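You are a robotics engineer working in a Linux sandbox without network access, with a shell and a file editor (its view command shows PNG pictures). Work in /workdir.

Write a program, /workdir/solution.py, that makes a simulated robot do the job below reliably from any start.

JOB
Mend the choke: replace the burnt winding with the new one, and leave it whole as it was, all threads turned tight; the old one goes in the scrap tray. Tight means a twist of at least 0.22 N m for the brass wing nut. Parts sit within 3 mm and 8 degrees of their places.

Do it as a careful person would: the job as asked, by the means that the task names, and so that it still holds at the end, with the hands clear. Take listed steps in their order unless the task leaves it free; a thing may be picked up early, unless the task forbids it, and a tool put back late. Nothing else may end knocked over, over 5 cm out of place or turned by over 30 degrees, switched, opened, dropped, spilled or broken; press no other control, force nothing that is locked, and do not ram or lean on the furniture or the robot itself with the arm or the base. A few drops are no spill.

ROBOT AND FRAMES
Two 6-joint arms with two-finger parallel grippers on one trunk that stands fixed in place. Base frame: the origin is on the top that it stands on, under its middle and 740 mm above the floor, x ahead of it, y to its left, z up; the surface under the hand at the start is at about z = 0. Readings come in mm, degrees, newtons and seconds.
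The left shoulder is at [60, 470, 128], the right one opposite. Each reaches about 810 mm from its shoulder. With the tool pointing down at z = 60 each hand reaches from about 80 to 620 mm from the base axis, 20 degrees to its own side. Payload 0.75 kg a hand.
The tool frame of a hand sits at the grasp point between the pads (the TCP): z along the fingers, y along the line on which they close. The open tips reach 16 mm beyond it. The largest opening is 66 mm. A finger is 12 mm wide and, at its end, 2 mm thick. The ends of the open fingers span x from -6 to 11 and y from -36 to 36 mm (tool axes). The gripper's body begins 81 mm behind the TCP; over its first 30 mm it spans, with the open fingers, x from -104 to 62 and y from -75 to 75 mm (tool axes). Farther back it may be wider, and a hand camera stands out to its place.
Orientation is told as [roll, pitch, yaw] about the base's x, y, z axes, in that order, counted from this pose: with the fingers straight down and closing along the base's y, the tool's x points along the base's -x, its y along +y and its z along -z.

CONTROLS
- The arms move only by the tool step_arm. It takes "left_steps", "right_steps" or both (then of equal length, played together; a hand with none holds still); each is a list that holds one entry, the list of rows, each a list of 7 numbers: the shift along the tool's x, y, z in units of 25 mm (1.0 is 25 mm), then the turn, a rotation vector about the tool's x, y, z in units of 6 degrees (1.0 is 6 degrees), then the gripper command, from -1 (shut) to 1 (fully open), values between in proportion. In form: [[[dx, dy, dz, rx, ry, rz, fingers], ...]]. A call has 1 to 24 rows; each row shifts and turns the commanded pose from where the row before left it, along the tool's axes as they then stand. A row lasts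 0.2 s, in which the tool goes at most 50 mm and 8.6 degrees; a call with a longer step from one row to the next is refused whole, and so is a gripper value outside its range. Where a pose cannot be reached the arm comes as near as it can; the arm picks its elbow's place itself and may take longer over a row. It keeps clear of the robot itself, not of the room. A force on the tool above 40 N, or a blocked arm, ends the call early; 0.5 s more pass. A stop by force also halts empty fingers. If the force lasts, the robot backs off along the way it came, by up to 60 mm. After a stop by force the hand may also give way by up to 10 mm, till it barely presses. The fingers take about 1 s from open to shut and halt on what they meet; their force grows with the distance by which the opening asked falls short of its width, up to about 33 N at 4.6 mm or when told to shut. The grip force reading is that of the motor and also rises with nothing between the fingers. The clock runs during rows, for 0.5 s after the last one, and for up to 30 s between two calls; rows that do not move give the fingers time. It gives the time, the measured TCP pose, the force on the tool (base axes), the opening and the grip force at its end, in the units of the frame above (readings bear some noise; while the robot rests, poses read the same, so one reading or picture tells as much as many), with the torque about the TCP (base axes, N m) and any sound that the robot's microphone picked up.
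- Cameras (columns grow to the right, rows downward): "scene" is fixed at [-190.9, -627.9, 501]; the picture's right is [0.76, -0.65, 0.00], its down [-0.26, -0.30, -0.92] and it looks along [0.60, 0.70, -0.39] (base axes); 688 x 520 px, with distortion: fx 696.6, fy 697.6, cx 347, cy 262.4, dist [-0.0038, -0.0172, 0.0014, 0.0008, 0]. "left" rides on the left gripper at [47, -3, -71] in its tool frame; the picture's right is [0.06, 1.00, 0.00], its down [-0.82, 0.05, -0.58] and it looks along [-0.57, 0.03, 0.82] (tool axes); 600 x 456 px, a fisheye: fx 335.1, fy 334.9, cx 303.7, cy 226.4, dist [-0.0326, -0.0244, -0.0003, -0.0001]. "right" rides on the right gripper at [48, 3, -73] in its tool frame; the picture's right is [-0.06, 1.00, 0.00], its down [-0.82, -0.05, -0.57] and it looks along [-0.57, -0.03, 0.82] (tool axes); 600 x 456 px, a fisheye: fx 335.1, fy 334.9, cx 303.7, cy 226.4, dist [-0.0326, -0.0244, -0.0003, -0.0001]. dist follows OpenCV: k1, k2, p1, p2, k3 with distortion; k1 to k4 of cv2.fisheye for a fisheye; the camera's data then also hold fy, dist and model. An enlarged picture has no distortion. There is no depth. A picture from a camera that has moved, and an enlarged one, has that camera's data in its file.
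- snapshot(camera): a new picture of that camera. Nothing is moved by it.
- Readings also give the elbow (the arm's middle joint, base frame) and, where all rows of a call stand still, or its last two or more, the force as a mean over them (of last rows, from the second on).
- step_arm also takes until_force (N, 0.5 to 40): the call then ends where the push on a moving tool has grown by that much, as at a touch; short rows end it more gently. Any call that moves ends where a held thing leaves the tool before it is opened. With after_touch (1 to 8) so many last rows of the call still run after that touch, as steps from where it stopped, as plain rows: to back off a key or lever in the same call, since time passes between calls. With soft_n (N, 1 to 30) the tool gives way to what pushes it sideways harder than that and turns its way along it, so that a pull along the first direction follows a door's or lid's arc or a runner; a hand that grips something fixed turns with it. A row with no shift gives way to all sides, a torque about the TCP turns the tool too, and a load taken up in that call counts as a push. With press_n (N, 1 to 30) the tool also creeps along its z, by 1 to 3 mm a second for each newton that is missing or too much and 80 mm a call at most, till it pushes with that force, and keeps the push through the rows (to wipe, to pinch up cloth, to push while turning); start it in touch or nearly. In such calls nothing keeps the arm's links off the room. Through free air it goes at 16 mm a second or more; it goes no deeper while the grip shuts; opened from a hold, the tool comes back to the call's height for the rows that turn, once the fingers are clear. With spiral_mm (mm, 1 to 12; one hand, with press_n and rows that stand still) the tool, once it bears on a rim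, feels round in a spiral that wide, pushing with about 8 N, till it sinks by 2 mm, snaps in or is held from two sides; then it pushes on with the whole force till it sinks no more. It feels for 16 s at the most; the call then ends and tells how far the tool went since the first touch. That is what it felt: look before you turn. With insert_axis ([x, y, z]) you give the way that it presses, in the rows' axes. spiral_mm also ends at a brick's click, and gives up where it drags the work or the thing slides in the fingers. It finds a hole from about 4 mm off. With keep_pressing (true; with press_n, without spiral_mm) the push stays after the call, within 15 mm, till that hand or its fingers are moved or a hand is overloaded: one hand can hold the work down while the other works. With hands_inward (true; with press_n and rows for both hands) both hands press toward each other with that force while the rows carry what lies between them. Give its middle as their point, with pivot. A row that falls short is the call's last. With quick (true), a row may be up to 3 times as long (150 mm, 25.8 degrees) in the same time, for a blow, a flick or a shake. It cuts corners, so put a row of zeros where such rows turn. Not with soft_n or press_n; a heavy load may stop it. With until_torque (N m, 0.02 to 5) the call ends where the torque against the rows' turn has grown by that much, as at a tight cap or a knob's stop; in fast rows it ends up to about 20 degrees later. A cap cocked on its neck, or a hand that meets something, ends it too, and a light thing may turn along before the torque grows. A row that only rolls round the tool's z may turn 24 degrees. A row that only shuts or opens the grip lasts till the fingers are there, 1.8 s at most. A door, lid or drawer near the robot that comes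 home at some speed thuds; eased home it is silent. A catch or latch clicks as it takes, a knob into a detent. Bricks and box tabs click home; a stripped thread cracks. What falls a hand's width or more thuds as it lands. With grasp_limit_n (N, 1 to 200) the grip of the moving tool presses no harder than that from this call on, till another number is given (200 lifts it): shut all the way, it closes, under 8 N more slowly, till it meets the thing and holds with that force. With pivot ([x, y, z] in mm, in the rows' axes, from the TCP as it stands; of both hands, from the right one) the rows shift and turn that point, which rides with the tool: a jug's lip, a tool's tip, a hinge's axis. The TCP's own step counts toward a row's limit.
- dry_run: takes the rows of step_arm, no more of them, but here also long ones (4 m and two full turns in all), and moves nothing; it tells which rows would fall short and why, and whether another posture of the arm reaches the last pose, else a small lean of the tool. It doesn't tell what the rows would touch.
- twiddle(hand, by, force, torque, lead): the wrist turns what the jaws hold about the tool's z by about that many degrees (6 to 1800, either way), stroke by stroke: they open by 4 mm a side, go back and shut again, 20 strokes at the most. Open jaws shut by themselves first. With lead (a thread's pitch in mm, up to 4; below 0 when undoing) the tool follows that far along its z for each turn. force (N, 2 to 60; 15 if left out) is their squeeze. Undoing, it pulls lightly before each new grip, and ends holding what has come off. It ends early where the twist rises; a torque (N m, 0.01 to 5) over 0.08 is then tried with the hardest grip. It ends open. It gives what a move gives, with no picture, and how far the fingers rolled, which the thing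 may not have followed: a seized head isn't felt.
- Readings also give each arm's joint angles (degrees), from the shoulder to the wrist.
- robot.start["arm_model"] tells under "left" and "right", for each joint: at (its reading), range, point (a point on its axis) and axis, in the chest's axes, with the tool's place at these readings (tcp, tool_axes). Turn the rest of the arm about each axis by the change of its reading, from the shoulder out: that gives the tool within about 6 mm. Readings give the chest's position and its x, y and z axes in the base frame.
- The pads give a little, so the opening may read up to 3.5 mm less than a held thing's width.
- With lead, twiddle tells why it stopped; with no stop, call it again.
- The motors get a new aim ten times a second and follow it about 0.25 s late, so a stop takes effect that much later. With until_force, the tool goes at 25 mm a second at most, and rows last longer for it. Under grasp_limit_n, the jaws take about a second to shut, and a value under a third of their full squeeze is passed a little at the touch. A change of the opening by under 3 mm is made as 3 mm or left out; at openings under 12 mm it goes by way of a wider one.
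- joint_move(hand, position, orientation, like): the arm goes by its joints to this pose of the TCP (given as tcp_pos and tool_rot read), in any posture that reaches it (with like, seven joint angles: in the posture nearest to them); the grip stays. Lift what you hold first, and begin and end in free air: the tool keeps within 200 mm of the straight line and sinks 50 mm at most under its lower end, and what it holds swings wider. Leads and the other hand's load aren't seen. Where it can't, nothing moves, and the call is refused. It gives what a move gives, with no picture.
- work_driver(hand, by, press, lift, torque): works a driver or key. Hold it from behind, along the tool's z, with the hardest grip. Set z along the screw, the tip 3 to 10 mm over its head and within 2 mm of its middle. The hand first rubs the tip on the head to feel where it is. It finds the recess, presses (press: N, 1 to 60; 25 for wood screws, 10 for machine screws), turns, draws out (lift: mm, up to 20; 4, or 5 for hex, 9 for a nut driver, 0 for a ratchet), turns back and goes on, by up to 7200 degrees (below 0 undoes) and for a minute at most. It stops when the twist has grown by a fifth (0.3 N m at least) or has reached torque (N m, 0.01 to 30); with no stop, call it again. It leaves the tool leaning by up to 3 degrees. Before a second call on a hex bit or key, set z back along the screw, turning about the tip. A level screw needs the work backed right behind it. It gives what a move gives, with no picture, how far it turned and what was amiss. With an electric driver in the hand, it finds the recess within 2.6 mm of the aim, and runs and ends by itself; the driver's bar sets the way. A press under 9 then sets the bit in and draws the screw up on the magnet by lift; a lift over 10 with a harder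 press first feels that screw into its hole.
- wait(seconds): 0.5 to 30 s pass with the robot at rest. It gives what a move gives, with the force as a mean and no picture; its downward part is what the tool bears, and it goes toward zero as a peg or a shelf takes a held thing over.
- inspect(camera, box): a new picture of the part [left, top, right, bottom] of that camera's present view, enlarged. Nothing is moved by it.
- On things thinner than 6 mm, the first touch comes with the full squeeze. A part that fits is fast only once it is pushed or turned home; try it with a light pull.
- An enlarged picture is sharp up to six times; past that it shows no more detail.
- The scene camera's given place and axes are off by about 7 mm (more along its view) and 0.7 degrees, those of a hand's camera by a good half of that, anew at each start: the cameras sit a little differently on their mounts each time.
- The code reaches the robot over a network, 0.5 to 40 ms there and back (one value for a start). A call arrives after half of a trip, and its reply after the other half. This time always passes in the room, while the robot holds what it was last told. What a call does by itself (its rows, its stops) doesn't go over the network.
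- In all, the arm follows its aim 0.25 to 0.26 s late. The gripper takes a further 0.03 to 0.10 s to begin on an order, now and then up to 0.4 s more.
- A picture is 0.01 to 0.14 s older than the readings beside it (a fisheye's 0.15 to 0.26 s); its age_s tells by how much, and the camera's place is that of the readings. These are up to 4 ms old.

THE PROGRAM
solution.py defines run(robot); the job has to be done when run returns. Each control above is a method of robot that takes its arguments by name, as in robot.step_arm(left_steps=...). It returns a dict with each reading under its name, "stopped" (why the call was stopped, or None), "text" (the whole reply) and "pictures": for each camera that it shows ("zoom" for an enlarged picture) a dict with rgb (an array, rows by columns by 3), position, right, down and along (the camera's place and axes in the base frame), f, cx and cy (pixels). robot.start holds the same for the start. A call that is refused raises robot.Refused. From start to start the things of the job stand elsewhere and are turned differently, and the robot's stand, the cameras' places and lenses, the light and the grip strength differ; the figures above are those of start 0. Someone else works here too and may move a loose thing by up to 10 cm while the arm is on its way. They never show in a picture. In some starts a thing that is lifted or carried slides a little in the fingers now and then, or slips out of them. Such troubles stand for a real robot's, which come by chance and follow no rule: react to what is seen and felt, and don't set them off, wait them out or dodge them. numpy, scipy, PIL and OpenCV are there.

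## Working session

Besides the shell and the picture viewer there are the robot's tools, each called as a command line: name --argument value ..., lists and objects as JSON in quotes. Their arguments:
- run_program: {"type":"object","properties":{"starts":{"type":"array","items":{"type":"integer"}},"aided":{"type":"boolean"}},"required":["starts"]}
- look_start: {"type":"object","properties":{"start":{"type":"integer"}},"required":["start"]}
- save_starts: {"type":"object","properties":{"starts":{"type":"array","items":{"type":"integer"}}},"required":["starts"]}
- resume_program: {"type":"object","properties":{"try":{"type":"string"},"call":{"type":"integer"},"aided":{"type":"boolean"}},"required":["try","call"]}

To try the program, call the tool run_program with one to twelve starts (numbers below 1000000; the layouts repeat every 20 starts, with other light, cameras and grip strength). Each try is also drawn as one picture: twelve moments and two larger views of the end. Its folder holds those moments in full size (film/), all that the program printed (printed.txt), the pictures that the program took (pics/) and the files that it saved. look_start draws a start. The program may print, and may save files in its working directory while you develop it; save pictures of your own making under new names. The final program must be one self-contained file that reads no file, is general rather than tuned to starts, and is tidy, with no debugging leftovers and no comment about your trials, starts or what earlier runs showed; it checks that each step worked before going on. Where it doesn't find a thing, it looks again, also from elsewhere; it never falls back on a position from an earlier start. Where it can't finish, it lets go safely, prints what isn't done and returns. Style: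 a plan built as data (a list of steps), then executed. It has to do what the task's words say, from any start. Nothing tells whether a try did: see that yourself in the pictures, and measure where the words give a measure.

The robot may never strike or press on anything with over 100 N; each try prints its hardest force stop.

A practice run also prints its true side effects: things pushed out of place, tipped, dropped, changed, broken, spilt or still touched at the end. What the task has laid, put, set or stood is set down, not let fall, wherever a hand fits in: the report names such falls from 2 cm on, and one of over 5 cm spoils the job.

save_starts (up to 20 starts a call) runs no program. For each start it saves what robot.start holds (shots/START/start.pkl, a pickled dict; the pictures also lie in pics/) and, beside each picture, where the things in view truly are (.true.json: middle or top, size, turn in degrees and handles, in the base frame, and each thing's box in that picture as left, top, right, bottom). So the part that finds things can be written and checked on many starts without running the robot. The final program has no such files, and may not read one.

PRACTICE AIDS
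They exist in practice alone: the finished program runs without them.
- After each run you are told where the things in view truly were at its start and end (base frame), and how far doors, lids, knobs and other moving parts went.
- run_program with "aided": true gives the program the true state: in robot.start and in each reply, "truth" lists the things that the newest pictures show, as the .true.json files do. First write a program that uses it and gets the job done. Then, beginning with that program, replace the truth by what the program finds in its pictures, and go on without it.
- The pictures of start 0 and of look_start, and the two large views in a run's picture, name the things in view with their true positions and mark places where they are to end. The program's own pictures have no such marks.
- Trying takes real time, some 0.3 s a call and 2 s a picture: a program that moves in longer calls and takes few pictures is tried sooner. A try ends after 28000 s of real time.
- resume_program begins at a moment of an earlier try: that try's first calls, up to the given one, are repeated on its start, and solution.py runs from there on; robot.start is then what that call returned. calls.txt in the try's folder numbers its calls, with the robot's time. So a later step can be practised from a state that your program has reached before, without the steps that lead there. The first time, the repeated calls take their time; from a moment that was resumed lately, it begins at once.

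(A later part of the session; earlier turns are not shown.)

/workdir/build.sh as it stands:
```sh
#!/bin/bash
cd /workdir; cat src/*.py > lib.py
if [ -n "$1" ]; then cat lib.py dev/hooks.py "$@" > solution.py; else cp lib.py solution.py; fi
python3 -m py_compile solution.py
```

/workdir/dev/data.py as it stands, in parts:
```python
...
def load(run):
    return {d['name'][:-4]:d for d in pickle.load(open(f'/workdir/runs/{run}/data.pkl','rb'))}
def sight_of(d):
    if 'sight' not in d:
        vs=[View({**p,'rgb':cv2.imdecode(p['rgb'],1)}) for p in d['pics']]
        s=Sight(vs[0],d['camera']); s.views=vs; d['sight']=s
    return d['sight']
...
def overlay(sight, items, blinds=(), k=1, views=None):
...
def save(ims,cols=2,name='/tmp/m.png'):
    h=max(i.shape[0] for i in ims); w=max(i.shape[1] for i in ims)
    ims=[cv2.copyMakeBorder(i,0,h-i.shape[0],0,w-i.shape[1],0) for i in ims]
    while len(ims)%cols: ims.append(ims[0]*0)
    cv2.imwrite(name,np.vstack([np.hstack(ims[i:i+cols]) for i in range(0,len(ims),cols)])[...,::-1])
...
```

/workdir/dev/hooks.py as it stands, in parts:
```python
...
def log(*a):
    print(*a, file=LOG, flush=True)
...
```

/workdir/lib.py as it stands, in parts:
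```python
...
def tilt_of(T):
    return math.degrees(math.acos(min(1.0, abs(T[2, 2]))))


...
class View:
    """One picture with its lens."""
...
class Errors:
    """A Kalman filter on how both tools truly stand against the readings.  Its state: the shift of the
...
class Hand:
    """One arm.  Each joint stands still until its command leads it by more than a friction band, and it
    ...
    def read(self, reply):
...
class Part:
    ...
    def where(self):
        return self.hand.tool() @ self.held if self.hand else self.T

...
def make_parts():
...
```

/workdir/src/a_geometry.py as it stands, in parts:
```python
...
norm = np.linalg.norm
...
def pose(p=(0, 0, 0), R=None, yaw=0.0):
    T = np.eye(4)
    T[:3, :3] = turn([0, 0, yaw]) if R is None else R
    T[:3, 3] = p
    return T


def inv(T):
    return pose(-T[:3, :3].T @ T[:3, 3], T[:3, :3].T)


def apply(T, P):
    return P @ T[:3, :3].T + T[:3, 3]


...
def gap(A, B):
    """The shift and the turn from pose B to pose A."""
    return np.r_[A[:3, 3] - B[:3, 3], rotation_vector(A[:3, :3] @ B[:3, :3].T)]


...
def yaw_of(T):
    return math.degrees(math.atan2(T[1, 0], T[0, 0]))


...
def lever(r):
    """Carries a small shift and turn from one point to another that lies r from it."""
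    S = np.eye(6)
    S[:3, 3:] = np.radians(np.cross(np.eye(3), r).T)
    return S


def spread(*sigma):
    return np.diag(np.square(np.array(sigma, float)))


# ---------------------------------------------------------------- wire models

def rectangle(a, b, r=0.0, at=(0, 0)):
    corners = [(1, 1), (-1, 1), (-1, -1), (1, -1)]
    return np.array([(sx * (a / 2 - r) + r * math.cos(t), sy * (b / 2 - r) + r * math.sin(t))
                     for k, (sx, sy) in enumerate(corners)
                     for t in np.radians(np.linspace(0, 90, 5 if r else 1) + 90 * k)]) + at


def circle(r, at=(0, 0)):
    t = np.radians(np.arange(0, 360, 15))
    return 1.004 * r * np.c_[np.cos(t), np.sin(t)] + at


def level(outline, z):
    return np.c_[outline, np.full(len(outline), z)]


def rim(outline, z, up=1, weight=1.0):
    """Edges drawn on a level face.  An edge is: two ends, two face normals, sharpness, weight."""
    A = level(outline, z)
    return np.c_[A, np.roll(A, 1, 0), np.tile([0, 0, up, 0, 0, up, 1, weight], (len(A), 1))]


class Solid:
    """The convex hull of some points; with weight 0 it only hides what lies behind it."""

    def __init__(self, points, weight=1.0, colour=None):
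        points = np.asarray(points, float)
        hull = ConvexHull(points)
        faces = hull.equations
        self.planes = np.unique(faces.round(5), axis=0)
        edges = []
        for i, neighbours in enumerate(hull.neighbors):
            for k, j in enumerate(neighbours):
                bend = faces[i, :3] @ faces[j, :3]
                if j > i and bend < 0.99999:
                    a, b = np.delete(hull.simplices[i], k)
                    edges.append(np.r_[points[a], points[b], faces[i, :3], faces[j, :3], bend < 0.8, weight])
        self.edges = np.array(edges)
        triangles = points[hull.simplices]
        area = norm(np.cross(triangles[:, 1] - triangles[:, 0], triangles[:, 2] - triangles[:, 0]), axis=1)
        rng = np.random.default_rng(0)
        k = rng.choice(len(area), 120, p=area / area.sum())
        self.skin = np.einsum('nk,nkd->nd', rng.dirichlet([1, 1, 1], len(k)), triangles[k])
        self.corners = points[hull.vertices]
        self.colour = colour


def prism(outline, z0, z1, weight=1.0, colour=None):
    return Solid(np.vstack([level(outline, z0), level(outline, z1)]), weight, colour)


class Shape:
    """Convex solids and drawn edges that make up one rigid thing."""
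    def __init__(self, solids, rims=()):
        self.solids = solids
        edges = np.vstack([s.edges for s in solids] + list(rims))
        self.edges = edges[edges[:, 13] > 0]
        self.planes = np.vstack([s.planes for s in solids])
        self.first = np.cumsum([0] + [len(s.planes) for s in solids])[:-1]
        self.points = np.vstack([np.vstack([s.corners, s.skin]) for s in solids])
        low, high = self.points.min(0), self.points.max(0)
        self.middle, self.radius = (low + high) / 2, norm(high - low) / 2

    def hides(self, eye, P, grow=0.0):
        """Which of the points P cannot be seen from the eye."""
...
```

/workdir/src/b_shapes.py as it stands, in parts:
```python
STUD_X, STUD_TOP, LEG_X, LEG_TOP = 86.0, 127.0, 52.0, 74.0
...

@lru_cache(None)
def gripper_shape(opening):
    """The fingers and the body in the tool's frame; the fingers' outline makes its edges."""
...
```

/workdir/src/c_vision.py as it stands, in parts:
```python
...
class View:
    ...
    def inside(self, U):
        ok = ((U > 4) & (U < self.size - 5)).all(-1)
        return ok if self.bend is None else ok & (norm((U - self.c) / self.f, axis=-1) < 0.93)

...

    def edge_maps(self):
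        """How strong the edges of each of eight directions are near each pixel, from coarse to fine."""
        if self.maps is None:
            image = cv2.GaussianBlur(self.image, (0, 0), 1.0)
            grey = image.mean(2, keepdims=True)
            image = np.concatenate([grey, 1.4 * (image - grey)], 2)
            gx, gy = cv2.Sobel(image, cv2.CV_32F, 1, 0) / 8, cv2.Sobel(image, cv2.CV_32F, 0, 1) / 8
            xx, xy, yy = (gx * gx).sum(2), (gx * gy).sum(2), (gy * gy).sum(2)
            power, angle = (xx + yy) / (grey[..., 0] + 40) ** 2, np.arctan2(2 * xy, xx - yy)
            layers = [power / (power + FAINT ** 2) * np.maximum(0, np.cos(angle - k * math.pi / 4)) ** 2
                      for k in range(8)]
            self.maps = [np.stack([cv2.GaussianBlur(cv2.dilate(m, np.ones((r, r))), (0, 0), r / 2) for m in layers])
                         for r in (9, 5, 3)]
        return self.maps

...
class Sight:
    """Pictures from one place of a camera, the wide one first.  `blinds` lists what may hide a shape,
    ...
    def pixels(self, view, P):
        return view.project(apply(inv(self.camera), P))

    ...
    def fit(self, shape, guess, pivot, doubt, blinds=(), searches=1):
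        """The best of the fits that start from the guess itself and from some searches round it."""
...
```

```bash
cd /workdir; cat > /tmp/c.py <<'E'
import sys; sys.path.insert(0,'/workdir/dev')
from data import *
ims=[]
for s,h in ((0,'left'),(5,'right'),(8,'left'),(12,'left'),(15,'left'),(18,'right')):
    st=pickle.load(open(f'shots/{s}/start.pkl','rb'))
    v=View(st['pictures'][h]); im=v.image
    L=np.log(im+6); ch=np.dstack([L[...,0]-L[...,1],L[...,1]-L[...,2],L.mean(2)])
    warm=(ch[...,0]>.08)&(ch[...,1]>.15)&(im.mean(2)>50)
    tab=np.median(ch[warm],0); print(s,tab,np.median(im[warm],0),np.percentile(ch[warm]-tab,[2,98],axis=0).T.ravel())
    d=ch-tab
    vis=np.dstack([128+d[...,0]*400,128+d[...,1]*250,128+d[...,2]*100]).clip(0,255).astype(np.uint8)
    ims+=[im.clip(0,255).astype(np.uint8)[:300],vis[:300]]
save(ims,2)
E
python3 /tmp/c.py
```

```text
0 [0.22 0.44 4.85] [165.07 131.02  82.17] [-0.13  0.07 -0.25  0.04 -0.59  0.32]
5 [0.21 0.33 4.93] [172.35 138.76  97.45] [-0.11  0.28 -0.16  0.04 -0.59  0.26]
8 [0.24 0.37 4.95] [181.43 141.29  95.31] [-0.1   0.18 -0.16  0.05 -0.68  0.19]
12 [0.21 0.38 4.69] [136.71 109.23  72.51] [-0.11  0.06 -0.16  0.05 -0.48  0.11]
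15 [0.21 0.38 4.83] [157.4  126.58  84.93] [-0.12  0.06 -0.18  0.05 -0.65  0.29]
18 [0.19 0.35 4.78] [146.99 120.    82.4 ] [-0.08  0.14 -0.13  0.05 -0.58  0.21]
```

View /tmp/m.png

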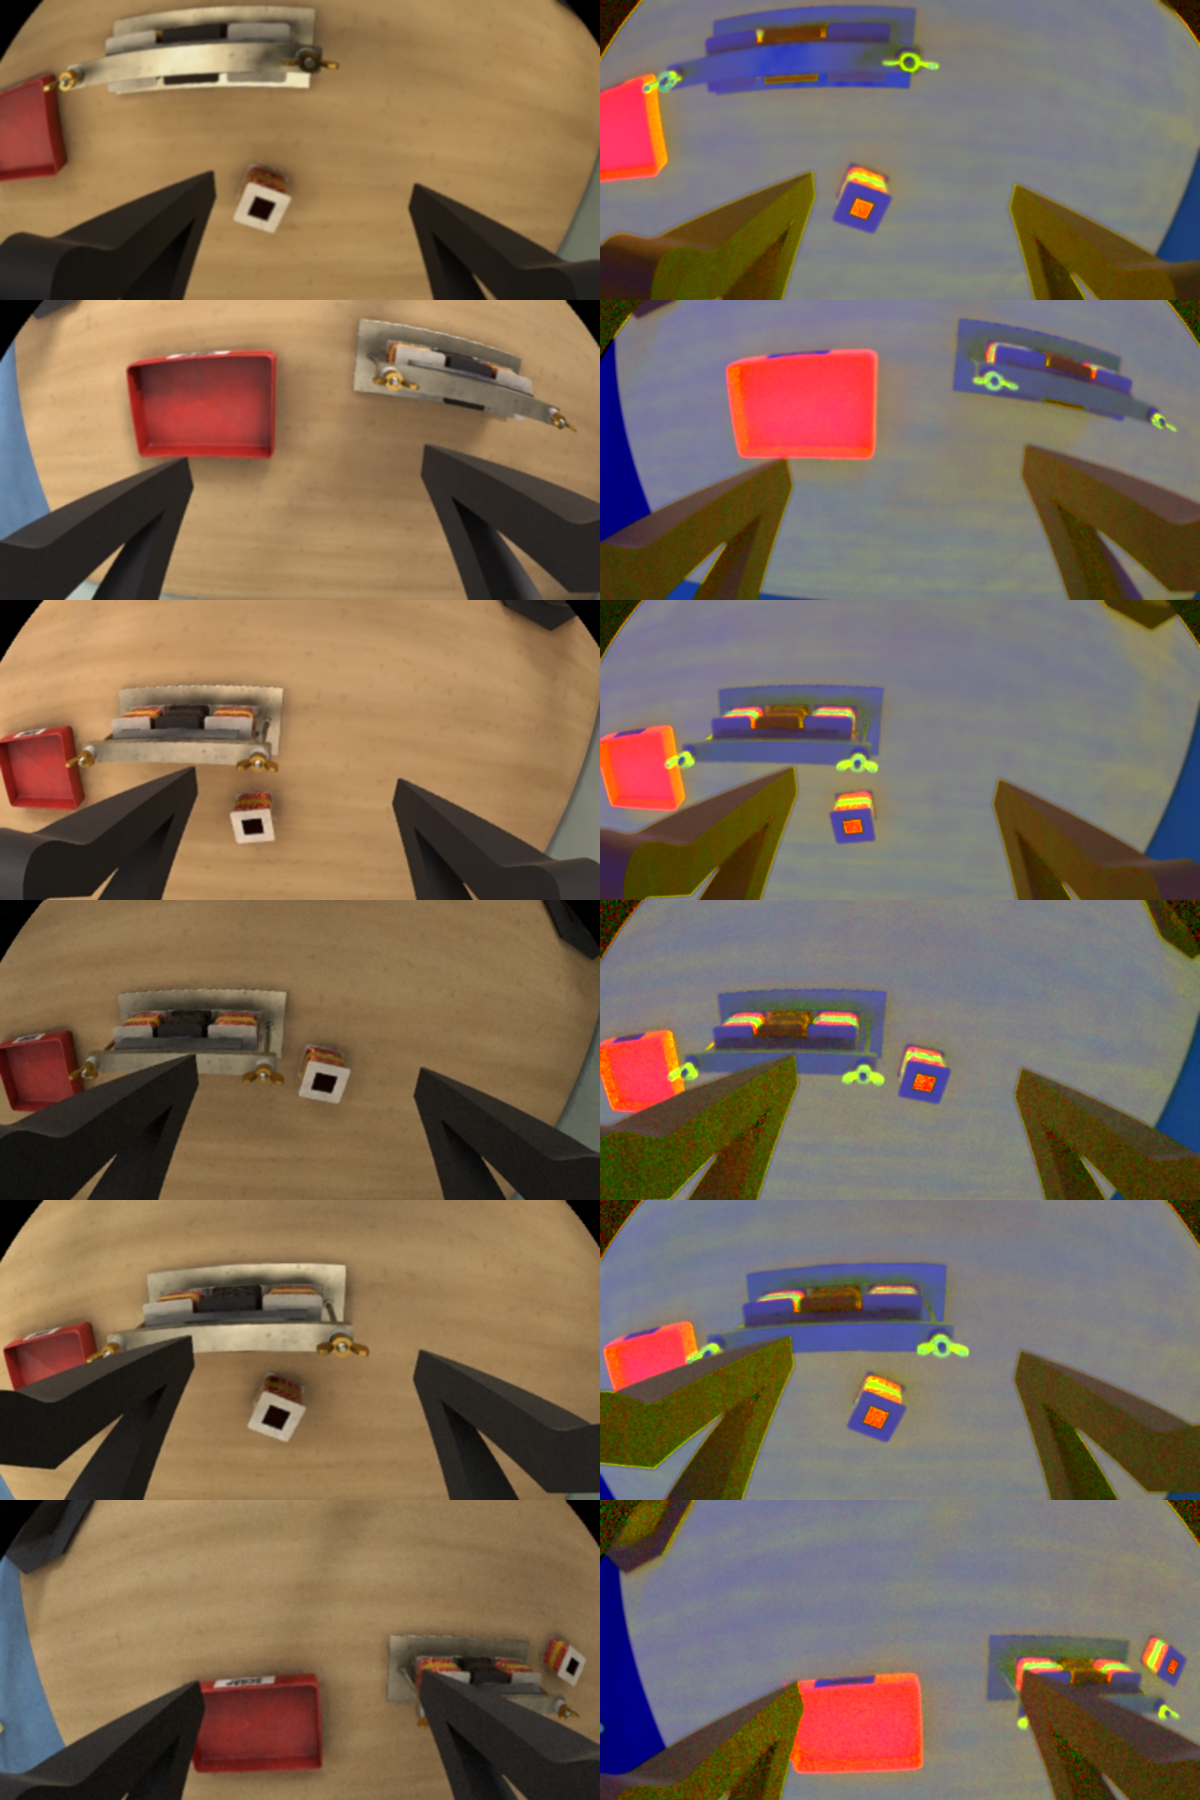

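```bash
cd /workdir; cp -r src /tmp/src_v1; python3 - <<'E'
import re
p='src/a_geometry.py'; s=open(p).read()
s=s.replace('''    def __init__(self, points, weight=1.0, colour=None):
        points = np.asarray(points, float)''','''    def __init__(self, points, weight=1.0, tone=PALE):
        points = np.asarray(points, float)''')
s=s.replace("        self.colour = colour\n","        self.weight, self.tone = weight, tone\n")
s=s.replace('''def prism(outline, z0, z1, weight=1.0, colour=None):
    return Solid(np.vstack([level(outline, z0), level(outline, z1)]), weight, colour)
''','''def prism(outline, z0, z1, weight=1.0, tone=PALE, top=None):
    return Solid(np.vstack([level(outline, z0), level(outline if top is None else top, z1)]), weight, tone)
''')
s=s.replace('''# ---------------------------------------------------------------- wire models
''','''# ---------------------------------------------------------------- wire models

WOOD, PALE, RED, BRASS, DARK, HIDDEN = 1, 2, 4, 8, 16, 32       # the tones of a picture, one bit each

''')
s=s.replace('''        self.points = np.vstack([np.vstack([s.corners, s.skin]) for s in solids])
''','''        self.points = np.vstack([np.vstack([s.corners, s.skin]) for s in solids])
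        self.tones = np.concatenate([np.full(len(s.corners) + len(s.skin), s.tone) for s in solids])
''')
s=re.sub(r'\n    def distance\(self, P\):.*?\.min\(\)\n','',s,flags=re.S)
open(p,'w').write(s)
p='src/b_shapes.py'; s=open(p).read()
a=s.index('STUD_X'); b=s.index('@lru_cache')
s=s[:a]+'''STUD_X, STUD_TOP, LEG_X, LEG_TOP, PIN_TOP = 86.0, 127.0, 52.0, 74.0, 82.0
WINDING_Z, BAR_Z, BUSH_Z, NUT_Z, THREAD_Z = 26.0, 96.0, 105.0, 114.0, 120.5


def winding_solids(flange_tone, wire_tone, x=0.0, z=0.0):
    flange, at = rectangle(46, 48, 3, (x, 0)), (x, 0)
    return [prism(flange, z, z + 2.3, 1, flange_tone), prism(flange, z + 43.7, z + 46, 1, flange_tone),
            prism(rectangle(43, 45, 8, at), z + 2, z + 44, 0, wire_tone),
            prism(rectangle(43.9, 45.9, 8.4, at), z + 16.5, z + 29.6, 1, wire_tone)]


def winding_shape(flange_tone, wire_tone):
    hole = rectangle(23, 24.8)
    return Shape(winding_solids(flange_tone, wire_tone), [rim(hole, 46), rim(hole, 0, -1)])


def core_shape():
    solids = [prism(rectangle(203.4, 83), 0, 3.8), prism(rectangle(150, 47.2), 23.8, 26),
              prism(rectangle(150, 30), 3, 24, 0, PALE | DARK), prism(rectangle(22, 24), 26, LEG_TOP - 2, 0, PALE | DARK)]
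    for side in (-1, 1):
        stud, leg = (side * STUD_X, 0), (side * LEG_X, 0)
        solids += winding_solids(PALE, RED | BRASS, side * LEG_X, WINDING_Z)
        solids += [prism(circle(2.5, leg), LEG_TOP - 2, PIN_TOP, 0), prism(circle(2.9, stud), 3, STUD_TOP - 1.5),
                   prism(circle(2.9, stud), STUD_TOP - 1.5, STUD_TOP, top=circle(2, stud))]
    return Shape(solids)


def nut_shape():
    wing = [(6.8, 2.9), (12.6, 4.9), (16.7, 10.9), (16.7, 16.5), (14.5, 19.4), (10, 18.4), (4.9, 8.4)]
    wings = [Solid([(side * x, y, z) for x, z in wing for y in (-1.5, 1.5)], 1, BRASS) for side in (-1, 1)]
    return Shape([prism(circle(6.95), 0, 9, 1, BRASS)] + wings, [rim(circle(4), 9)])


def drilled(solid, radius, x, height):
    return Shape([solid], [rim(circle(radius, (side * x, 0)), z, up) for side in (-1, 1) for z, up in ((height, 1), (0, -1))])


def tray_shape():
    walls = [prism(rectangle(170, 3, at=(0, side * 58.5)), 0, 32, 0, RED) for side in (-1, 1)]
    walls += [prism(rectangle(3, 120, at=(side * 83.5, 0)), 0, 32, 0, RED) for side in (-1, 1)]
    return Shape([prism(rectangle(164, 114, 8), 0, 4, 0, RED)] + walls,
                 [rim(rectangle(170, 120, 9.5), 32), rim(rectangle(165.6, 115.6, 7.3), 32, 1, 0.5)])


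CORE = core_shape()
NUT = nut_shape()
BUSH = Shape([prism(circle(8), 0, 9)])
BAR = drilled(prism(rectangle(192, 20, 3), 0, 9), 3.65, STUD_X, 9)
YOKE = drilled(prism(rectangle(126, 24), 0, 22, 1, PALE | DARK), 2.95, LEG_X, 22)
NEW_WINDING = winding_shape(PALE, RED | BRASS)
BURNT_WINDING = winding_shape(DARK, DARK)
TRAY = tray_shape()


'''+s[b:]
open(p,'w').write(s)

p='src/c_vision.py'; s=open(p).read()
s=s.replace('''    def edge_maps(self):''','''    def tones(self):
        """Sorts the pixels by how their colour differs from the table's."""
        L = np.log(cv2.GaussianBlur(self.image, (0, 0), 1.0) + 6)
        colour = np.dstack([L[..., 0] - L[..., 1], L[..., 1] - L[..., 2], L.mean(2)])
        warm = (colour[..., 0] > 0.1) & (colour[..., 0] < 0.45) & (colour[..., 1] > 0.15) & (colour[..., 2] > 3.9)
        red, yellow, light = (colour - (np.median(colour[warm], 0) if warm.any() else 0)).transpose(2, 0, 1)
        return np.select([light < -1.05, red > 0.27, yellow > 0.17, (red < -0.075) | (yellow < -0.15)],
                         [DARK, RED, BRASS, PALE], WOOD).astype(np.uint8)

    def edge_maps(self):''')
s=s.rstrip('\n')+'''

    def hunt(self, shape, rests, blinds, count=4):
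        """Likely poses, judged by the tones, of a shape that lies anywhere on the table in one of the rests."""
        view = self.views[0]
        tones = view.tones()
        for other, T, _ in blinds:
            for solid in other.solids:
                outline = cv2.convexHull(self.pixels(view, apply(T, np.vstack([solid.corners, solid.skin]))).astype(np.int32))
                cv2.fillConvexPoly(tones, outline, HIDDEN)

        def tones_at(P):
            U = self.pixels(view, P)
            V = U.round().astype(int).clip(0, view.size - 1)
            return np.where(view.inside(U), tones[V[..., 1], V[..., 0]], HIDDEN)

        step, own = min(10, shape.radius / 4), np.bitwise_or.reduce(shape.tones)
        x, y = np.meshgrid(np.arange(100, 640, step), np.arange(-460, 461, step))
        places, found = np.c_[x.ravel(), y.ravel(), np.zeros(x.size)], []
        places = places[tones_at(places + [0, 0, shape.middle[2]]) & own > 0]
        for rest in rests if len(places) else ():
            top = np.flatnonzero(~shape.hides(apply(inv(rest), np.array([0, 0, 3000.0])), shape.points + rest[2, :3]))
            top = top[::len(top) // 70 + 1]
            P = apply(rest, shape.points[top])
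            seen = tones_at(places[:, None] + P)
            around = tones_at(places[:, None] + P * [1, 1, 0.5] + 14 * P * [1, 1, 0] / (norm(P[:, :2], axis=1)[:, None] + 1))
            score = ((seen & shape.tones[top] > 0) * 1.0 - (seen == WOOD) + 0.5 * (around == WOOD)).mean(1)
            found += [(score[k], pose(places[k]) @ rest) for k in np.argsort(-score)[:60] if score[k] > 0.3]
        best = []
        for _, T in sorted(found, key=lambda f: -f[0]):
            if len(best) < count and all(norm(gap(T, B)[:3]) > shape.radius / 2 or norm(gap(T, B)[3:]) > 20 for B in best):
                best.append(T)
        return best


'''
open(p,'w').write(s)
E
./build.sh; cat > /tmp/h.py <<'E'
import sys,time,json; sys.path.insert(0,'/workdir/dev')
from data import *
P=make_parts()
solids=list(CORE.solids)
for n,p in P.items():
    if p.seat is not None and n!='new winding': solids+=[Solid(apply(p.seat,s.corners),s.weight,s.tone) for s in p.shape.solids]
ALL=Shape(solids)
ims=[]
for s in range(int(sys.argv[1]),int(sys.argv[2])):
  st=pickle.load(open(f'shots/{s}/start.pkl','rb'))
  tr=json.load(open(f'shots/{s}/pics/000_left.true.json'))['things']+json.load(open(f'shots/{s}/pics/000_scene.true.json'))['things']
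  class R: start=st
  for h in ('left','right'):
    H=Hand(R,h,Errors()); v=View(st['pictures'][h]); sg=Sight(v,v.told)
    bl=[(gripper_shape(66),H.told,1.2)]; items=[]; out=[s,h[0]]
    for nm,sh,tn in (('choke',ALL,'choke core'),('tray',TRAY,'scrap tray'),('w',NEW_WINDING,'winding')):
        t0=time.time(); c=sg.hunt(sh,[pose(yaw=y) for y in range(-180,0,15)],bl)
        fits=[]
        for T in c:
            S=lever(T[:3,3]-H.told[:3,3])
            doubt=spread(5,5,6,3,3,3); 
            D=np.linalg.inv(S)@spread(5,5,1,.1,.1,7)@np.linalg.inv(S).T+spread(.1,.1,6,.1,.1,.1)+np.linalg.inv(S)@spread(.1,.1,.1,2.5,2.5,.1)@np.linalg.inv(S).T
            fits.append(sg.fit(sh,T,pose(H.told[:3,3]),D,bl,2))
        if not fits: out+=[nm,'none']; continue
        f=max(fits,key=lambda f:f.score)
        t=[t for t in tr if t['name']==tn and 'centre' in t and (nm!='w' or t['centre'][2]<30)]
        e=(f.T[:2,3]-t[0]['centre'][:2]).round().astype(int).tolist() if t else '?'
        out+=['|',nm,'%.2f'%f.score,int(f.amount),e,int((yaw_of(f.T)-(t[0]['yaw'] if t else 0)+90)%180-90),'%.1fs'%(time.time()-t0)]
        if f.score>.5: bl=bl+[(sh,f.T,0)]; items.append((sh,f.T))
    print(*out,flush=True)
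    ims.append(overlay(sg,items,bl[:1])[:330])
save(ims[:12],3)
E
(python3 /tmp/h.py 10 20 > /tmp/o2 2>&1 &  python3 /tmp/h.py 0 10 > /tmp/o1 2>&1; wait); cat /tmp/o1 /tmp/o2
```

```text
0 l | choke 0.76 349 [-4, -23] 0 1.9s | tray 0.78 24 [3, -36] 0 0.2s | w 0.77 62 [-5, -22] 0 0.5s
0 r | choke 0.75 283 [-8, 11] 1 1.8s | tray 0.77 70 [-4, 11] 0 0.5s w none
1 l | choke 0.66 356 [-5, -14] -1 1.9s | tray 0.75 17 [-10, 1] 2 0.2s | w 0.50 15 [-22, -26] -49 0.2s
1 r | choke 0.53 286 [16, 17] -4 1.9s | tray 0.78 63 [-1, 4] -3 0.5s w none
2 l | choke 0.78 371 [3, 7] 0 2.0s | tray 0.82 29 [-1, 11] 0 0.3s w none
2 r | choke 0.76 221 [11, 10] -4 1.8s | tray 0.78 68 [-7, 7] -4 0.5s w none
3 l | choke 0.78 250 [-16, -5] 0 1.8s | tray 0.83 19 [-12, -2] 0 0.2s | w 0.79 46 [-19, -2] 2 0.4s
3 r | choke 0.78 286 [5, 2] -4 1.8s | tray 0.79 64 [-16, -2] -4 0.5s w none
4 l | choke 0.75 370 [-5, -1] -4 1.9s | tray 0.80 38 [-27, -1] -1 0.3s | w 0.78 62 [7, -12] -7 0.4s
4 r | choke 0.38 274 [-23, -26] -12 1.8s | tray 0.78 46 [-13, -17] -2 0.4s | w 0.53 60 [-124, -221] -22 0.5s
5 l | choke 0.77 339 [10, 8] -1 1.8s | tray 0.81 39 [2, 5] 0 0.4s | w 0.82 55 [17, 4] -1 0.5s
5 r | choke 0.65 315 [-15, 0] -6 1.8s | tray 0.76 69 [-44, 3] -7 0.5s | w 0.19 36 [209, -180] -16 0.4s
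6 l | choke 0.78 355 [-6, 11] 1 1.8s | tray 0.85 28 [1, 22] 1 0.3s | w 0.69 24 [-25, 5] -3 0.1s
6 r | choke 0.71 262 [-4, -10] 5 1.9s | tray 0.73 42 [19, -2] 4 0.4s | w 0.73 10 [-312, -715] 58 0.1s
7 l | choke 0.78 351 [5, 8] -3 2.0s | tray 0.82 22 [12, 28] 86 0.3s | w 0.83 57 [19, 8] -2 0.5s
7 r | choke 0.73 250 [0, 6] -2 1.8s | tray 0.79 69 [-14, 3] -3 0.5s | w 0.26 10 [43, -100] -53 0.1s
8 l | choke 0.76 317 [-2, -15] -2 2.0s | tray 0.80 28 [-12, 18] 3 0.3s | w 0.79 52 [0, -23] -4 0.5s
8 r | choke 0.69 252 [6, -11] 2 1.8s | tray 0.76 64 [21, -5] 2 0.5s | w 0.47 2 [-58, -97] 19 0.2s
9 l | choke 0.76 360 [-20, -18] -1 2.0s | tray 0.78 13 [3, -10] 89 0.2s | w 0.78 52 [-14, -23] -2 0.5s
9 r | choke 0.70 328 [-10, -4] 3 1.8s | tray 0.73 61 [6, 1] 3 0.5s | w 0.36 18 [-38, -3] -18 0.3s
10 l | choke 0.80 355 [5, 8] 5 1.9s | tray 0.84 46 [31, 19] 6 0.3s w none
10 r | choke 0.71 290 [-6, -6] 1 1.8s | tray 0.73 65 [1, -4] 1 0.5s w none
11 l | choke 0.76 358 [-17, 3] 0 2.0s | tray 0.74 26 [-20, 20] 2 0.3s | w 0.84 53 [-14, 6] 0 0.4s
11 r | choke 0.70 321 [10, 4] -3 1.9s | tray 0.78 61 [-7, 0] -3 0.5s | w 0.55 9 [148, -238] 45 0.3s
12 l | choke 0.76 314 [-24, -9] -2 1.9s | tray 0.79 25 [-27, -2] 3 0.3s | w 0.82 59 [-18, -9] -1 0.5s
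12 r | choke 0.37 270 [-10, -17] -5 1.8s | tray 0.72 53 [-8, 10] 0 0.4s | w 0.62 53 [-75, -222] -81 0.5s
13 l | choke 0.74 345 [1, -7] -1 1.8s | tray 0.63 13 [-6, 31] -3 0.2s | w 0.78 47 [4, -15] 86 0.4s
13 r | choke 0.32 169 [24, -44] -43 1.7s | tray 0.76 62 [8, -19] 0 0.5s | w 0.61 59 [-155, -58] 73 0.5s
14 l | choke 0.74 341 [8, 4] -2 1.9s | tray 0.80 30 [15, 30] 87 0.3s | w 0.83 49 [13, -1] -3 0.5s
14 r | choke 0.79 184 [-12, -3] 2 1.7s | tray 0.80 85 [1, -1] 2 0.5s | w 0.73 21 [-25, -9] -70 0.4s
15 l | choke 0.71 373 [-6, 3] 2 1.8s | tray 0.65 28 [2, -4] 3 0.2s | w 0.80 61 [-3, 8] 2 0.3s
15 r | choke 0.65 329 [2, -9] 1 1.7s | tray 0.74 57 [10, -8] 0 0.5s w none
16 l | choke 0.32 356 [-19, -13] 0 1.9s | tray 0.81 29 [-2, 1] 2 0.2s | w 0.55 50 [-50, -111] -84 0.4s
16 r | choke 0.34 285 [-31, -30] -3 1.9s | tray 0.76 75 [-9, 23] 1 0.5s | w 0.17 45 [-12, -724] 6 0.5s
17 l | choke 0.70 352 [-14, 4] -1 1.9s | tray 0.80 23 [-22, 6] -1 0.3s | w 0.79 55 [-12, 2] 0 0.5s
17 r | choke 0.59 257 [-9, 13] -1 1.9s | tray 0.78 74 [-14, 12] 0 0.6s | w 0.83 41 [-1, 28] 0 0.5s
18 l | choke 0.75 363 [-12, 6] -4 2.0s | tray 0.67 31 [-8, 23] 83 0.3s | w 0.83 54 [4, 9] -5 0.4s
18 r | choke 0.30 113 [14, 48] -38 1.7s | tray 0.81 49 [22, 6] 0 0.4s | w 0.58 42 [15, 1] -65 0.5s
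19 l | choke 0.73 365 [5, -14] 4 2.0s | tray 0.80 22 [30, 5] 8 0.3s | w 0.76 58 [-4, -5] 1 0.5s
19 r | choke 0.46 298 [-8, 13] 2 1.9s | tray 0.72 61 [-6, -13] 0 0.5s | w 0.43 56 [-122, -63] -81 0.5s
```

```bash
cd /workdir; cat > /tmp/h2.py <<'E'
import sys,time,json; sys.path.insert(0,'/workdir/dev')
from data import *
P=make_parts()
solids=list(CORE.solids)
for n,p in P.items():
    if p.seat is not None and n!='new winding': solids+=[Solid(apply(p.seat,s.corners),s.weight,s.tone) for s in p.shape.solids]
ALL=Shape(solids)
ims=[]
for s,h in ((16,'left'),(16,'right'),(4,'right'),(12,'right'),(19,'right'),(1,'right'),(13,'right'),(18,'right'),(17,'right')):
    st=pickle.load(open(f'shots/{s}/start.pkl','rb'))
    class R: start=st
    H=Hand(R,h,Errors()); v=View(st['pictures'][h]); sg=Sight(v,v.told)
    bl=[(gripper_shape(66),H.told,1.2)]
    c=sg.hunt(ALL,[pose(yaw=y) for y in range(-180,0,15)],bl)
    out=[];best=None
    for T in c[:3]:
        sc=[]
        for k in range(3):
            f=sg.fit(ALL,T,T@pose(ALL.middle),spread(6,6,7,3.5,3.5,5),bl,1); T=f.T; sc.append(round(float(f.score),2))
        out.append(sc)
        if best is None or f.score>best.score: best=f
    print(s,h,out,best.T[:3,3],tilt_of(best.T))
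    ims.append(overlay(sg,[(ALL,best.T)],bl[:1])[:330])
save(ims,3)
E
python3 /tmp/h2.py
```

```text
16 left [[0.3, 0.34, 0.34], [0.35, 0.4, 0.77], [0.29, 0.32, 0.36]] [370.85  82.54   7.62] 2.8062543851503583
16 right [[0.07, 0.09, 0.1], [0.26, 0.27, 0.27], [0.35, 0.4, 0.73]] [353.44  90.26  18.15] 5.025792767312356
4 right [[0.39, 0.45, 0.45], [0.32, 0.34, 0.34], [0.37, 0.38, 0.45]] [372.59  54.8   -3.48] 13.38597581011327
12 right [[0.33, 0.64, 0.64], [0.26, 0.27, 0.29], [0.3, 0.27, 0.29]] [364.23 -20.1   -0.09] 2.156963885461134
19 right [[0.31, 0.67, 0.67], [0.23, 0.26, 0.26], [0.41, 0.67, 0.67]] [362.57  57.28  -0.94] 2.3912315219130194
1 right [[0.33, 0.46, 0.71], [0.56, 0.71, 0.71], [0.23, 0.25, 0.29]] [384.28  78.15   2.17] 2.2202864823666206
13 right [[0.36, 0.7, 0.71], [0.33, 0.33, 0.3], [0.23, 0.26, 0.26]] [381.46  52.38  -9.11] 2.5527436345325403
18 right [[0.15, 0.15, 0.15], [0.11, 0.11, 0.09], [0.29, 0.3, 0.3]] [360.86 213.16  -8.32] 3.513136658603515
17 right [[0.31, 0.32, 0.32], [0.4, 0.7, 0.71], [0.39, 0.39, 0.58]] [308.07  32.89  18.06] 2.318851306607495
```

View /tmp/m.png

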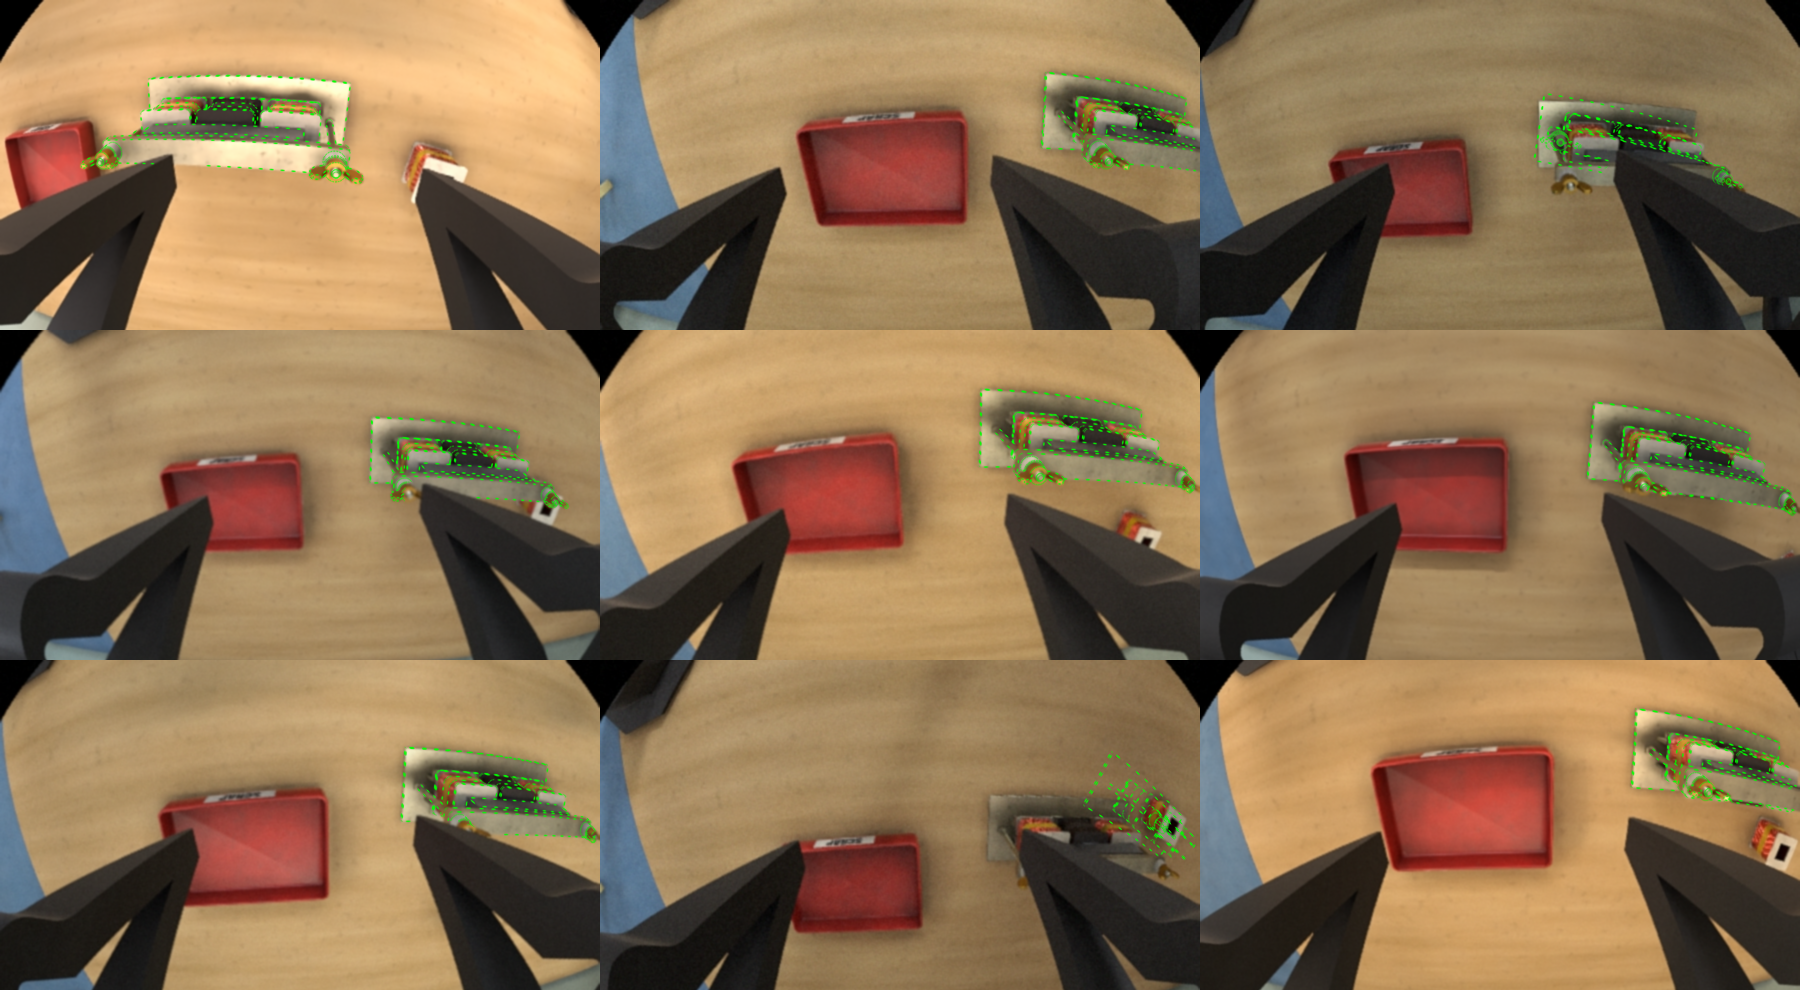

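```bash
cd /workdir; cat > /tmp/c.py <<'E'
import sys; sys.path.insert(0,'/workdir/dev')
from data import *
ims=[]
lut=np.zeros((64,3),np.uint8); lut[1]=(150,110,60); lut[2]=(255,255,255); lut[4]=(255,0,0); lut[8]=(255,255,0); lut[16]=(0,0,0)
for s,h in ((16,'left'),(4,'right'),(18,'right'),(12,'left'),(1,'left'),(7,'left')):
    st=pickle.load(open(f'shots/{s}/start.pkl','rb'))
    v=View(st['pictures'][h]); ims+=[lut[v.tones()][:280]]
D=load('008_start3')
ks=[k for k,d in D.items() if not d['held'] and d['T'][2,3]<5]
print([(k,D[k]['part']) for k in ks])
for k in (ks[0],ks[5],ks[-6]):
    v=sight_of(D[k]).views[0]; ims+=[lut[v.tones()][:280],]
for k in (ks[0],ks[5],ks[-6]):
    v=sight_of(D[k]).views[0]; ims+=[v.image.clip(0,255).astype(np.uint8)[:280]]
save(ims,3)
E
python3 /tmp/c.py
```

```text
[('o017', 'left nut'), ('o022', 'left bush'), ('o037', 'right nut'), ('o043', 'right bush'), ('o049', 'bar'), ('o054', 'yoke'), ('o059', 'burnt winding'), ('o060', 'burnt winding'), ('o061', 'burnt winding'), ('o062', 'burnt winding'), ('o065', 'burnt winding'), ('o066', 'new winding'), ('o067', 'new winding'), ('o068', 'new winding'), ('o073', 'yoke'), ('o074', 'yoke'), ('o079', 'bar'), ('o080', 'bar'), ('o081', 'bar'), ('o088', 'right bush'), ('o089', 'right bush'), ('o090', 'right bush'), ('o097', 'right nut'), ('o098', 'right nut'), ('o121', 'left bush'), ('o122', 'left bush'), ('o123', 'left bush')]
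```

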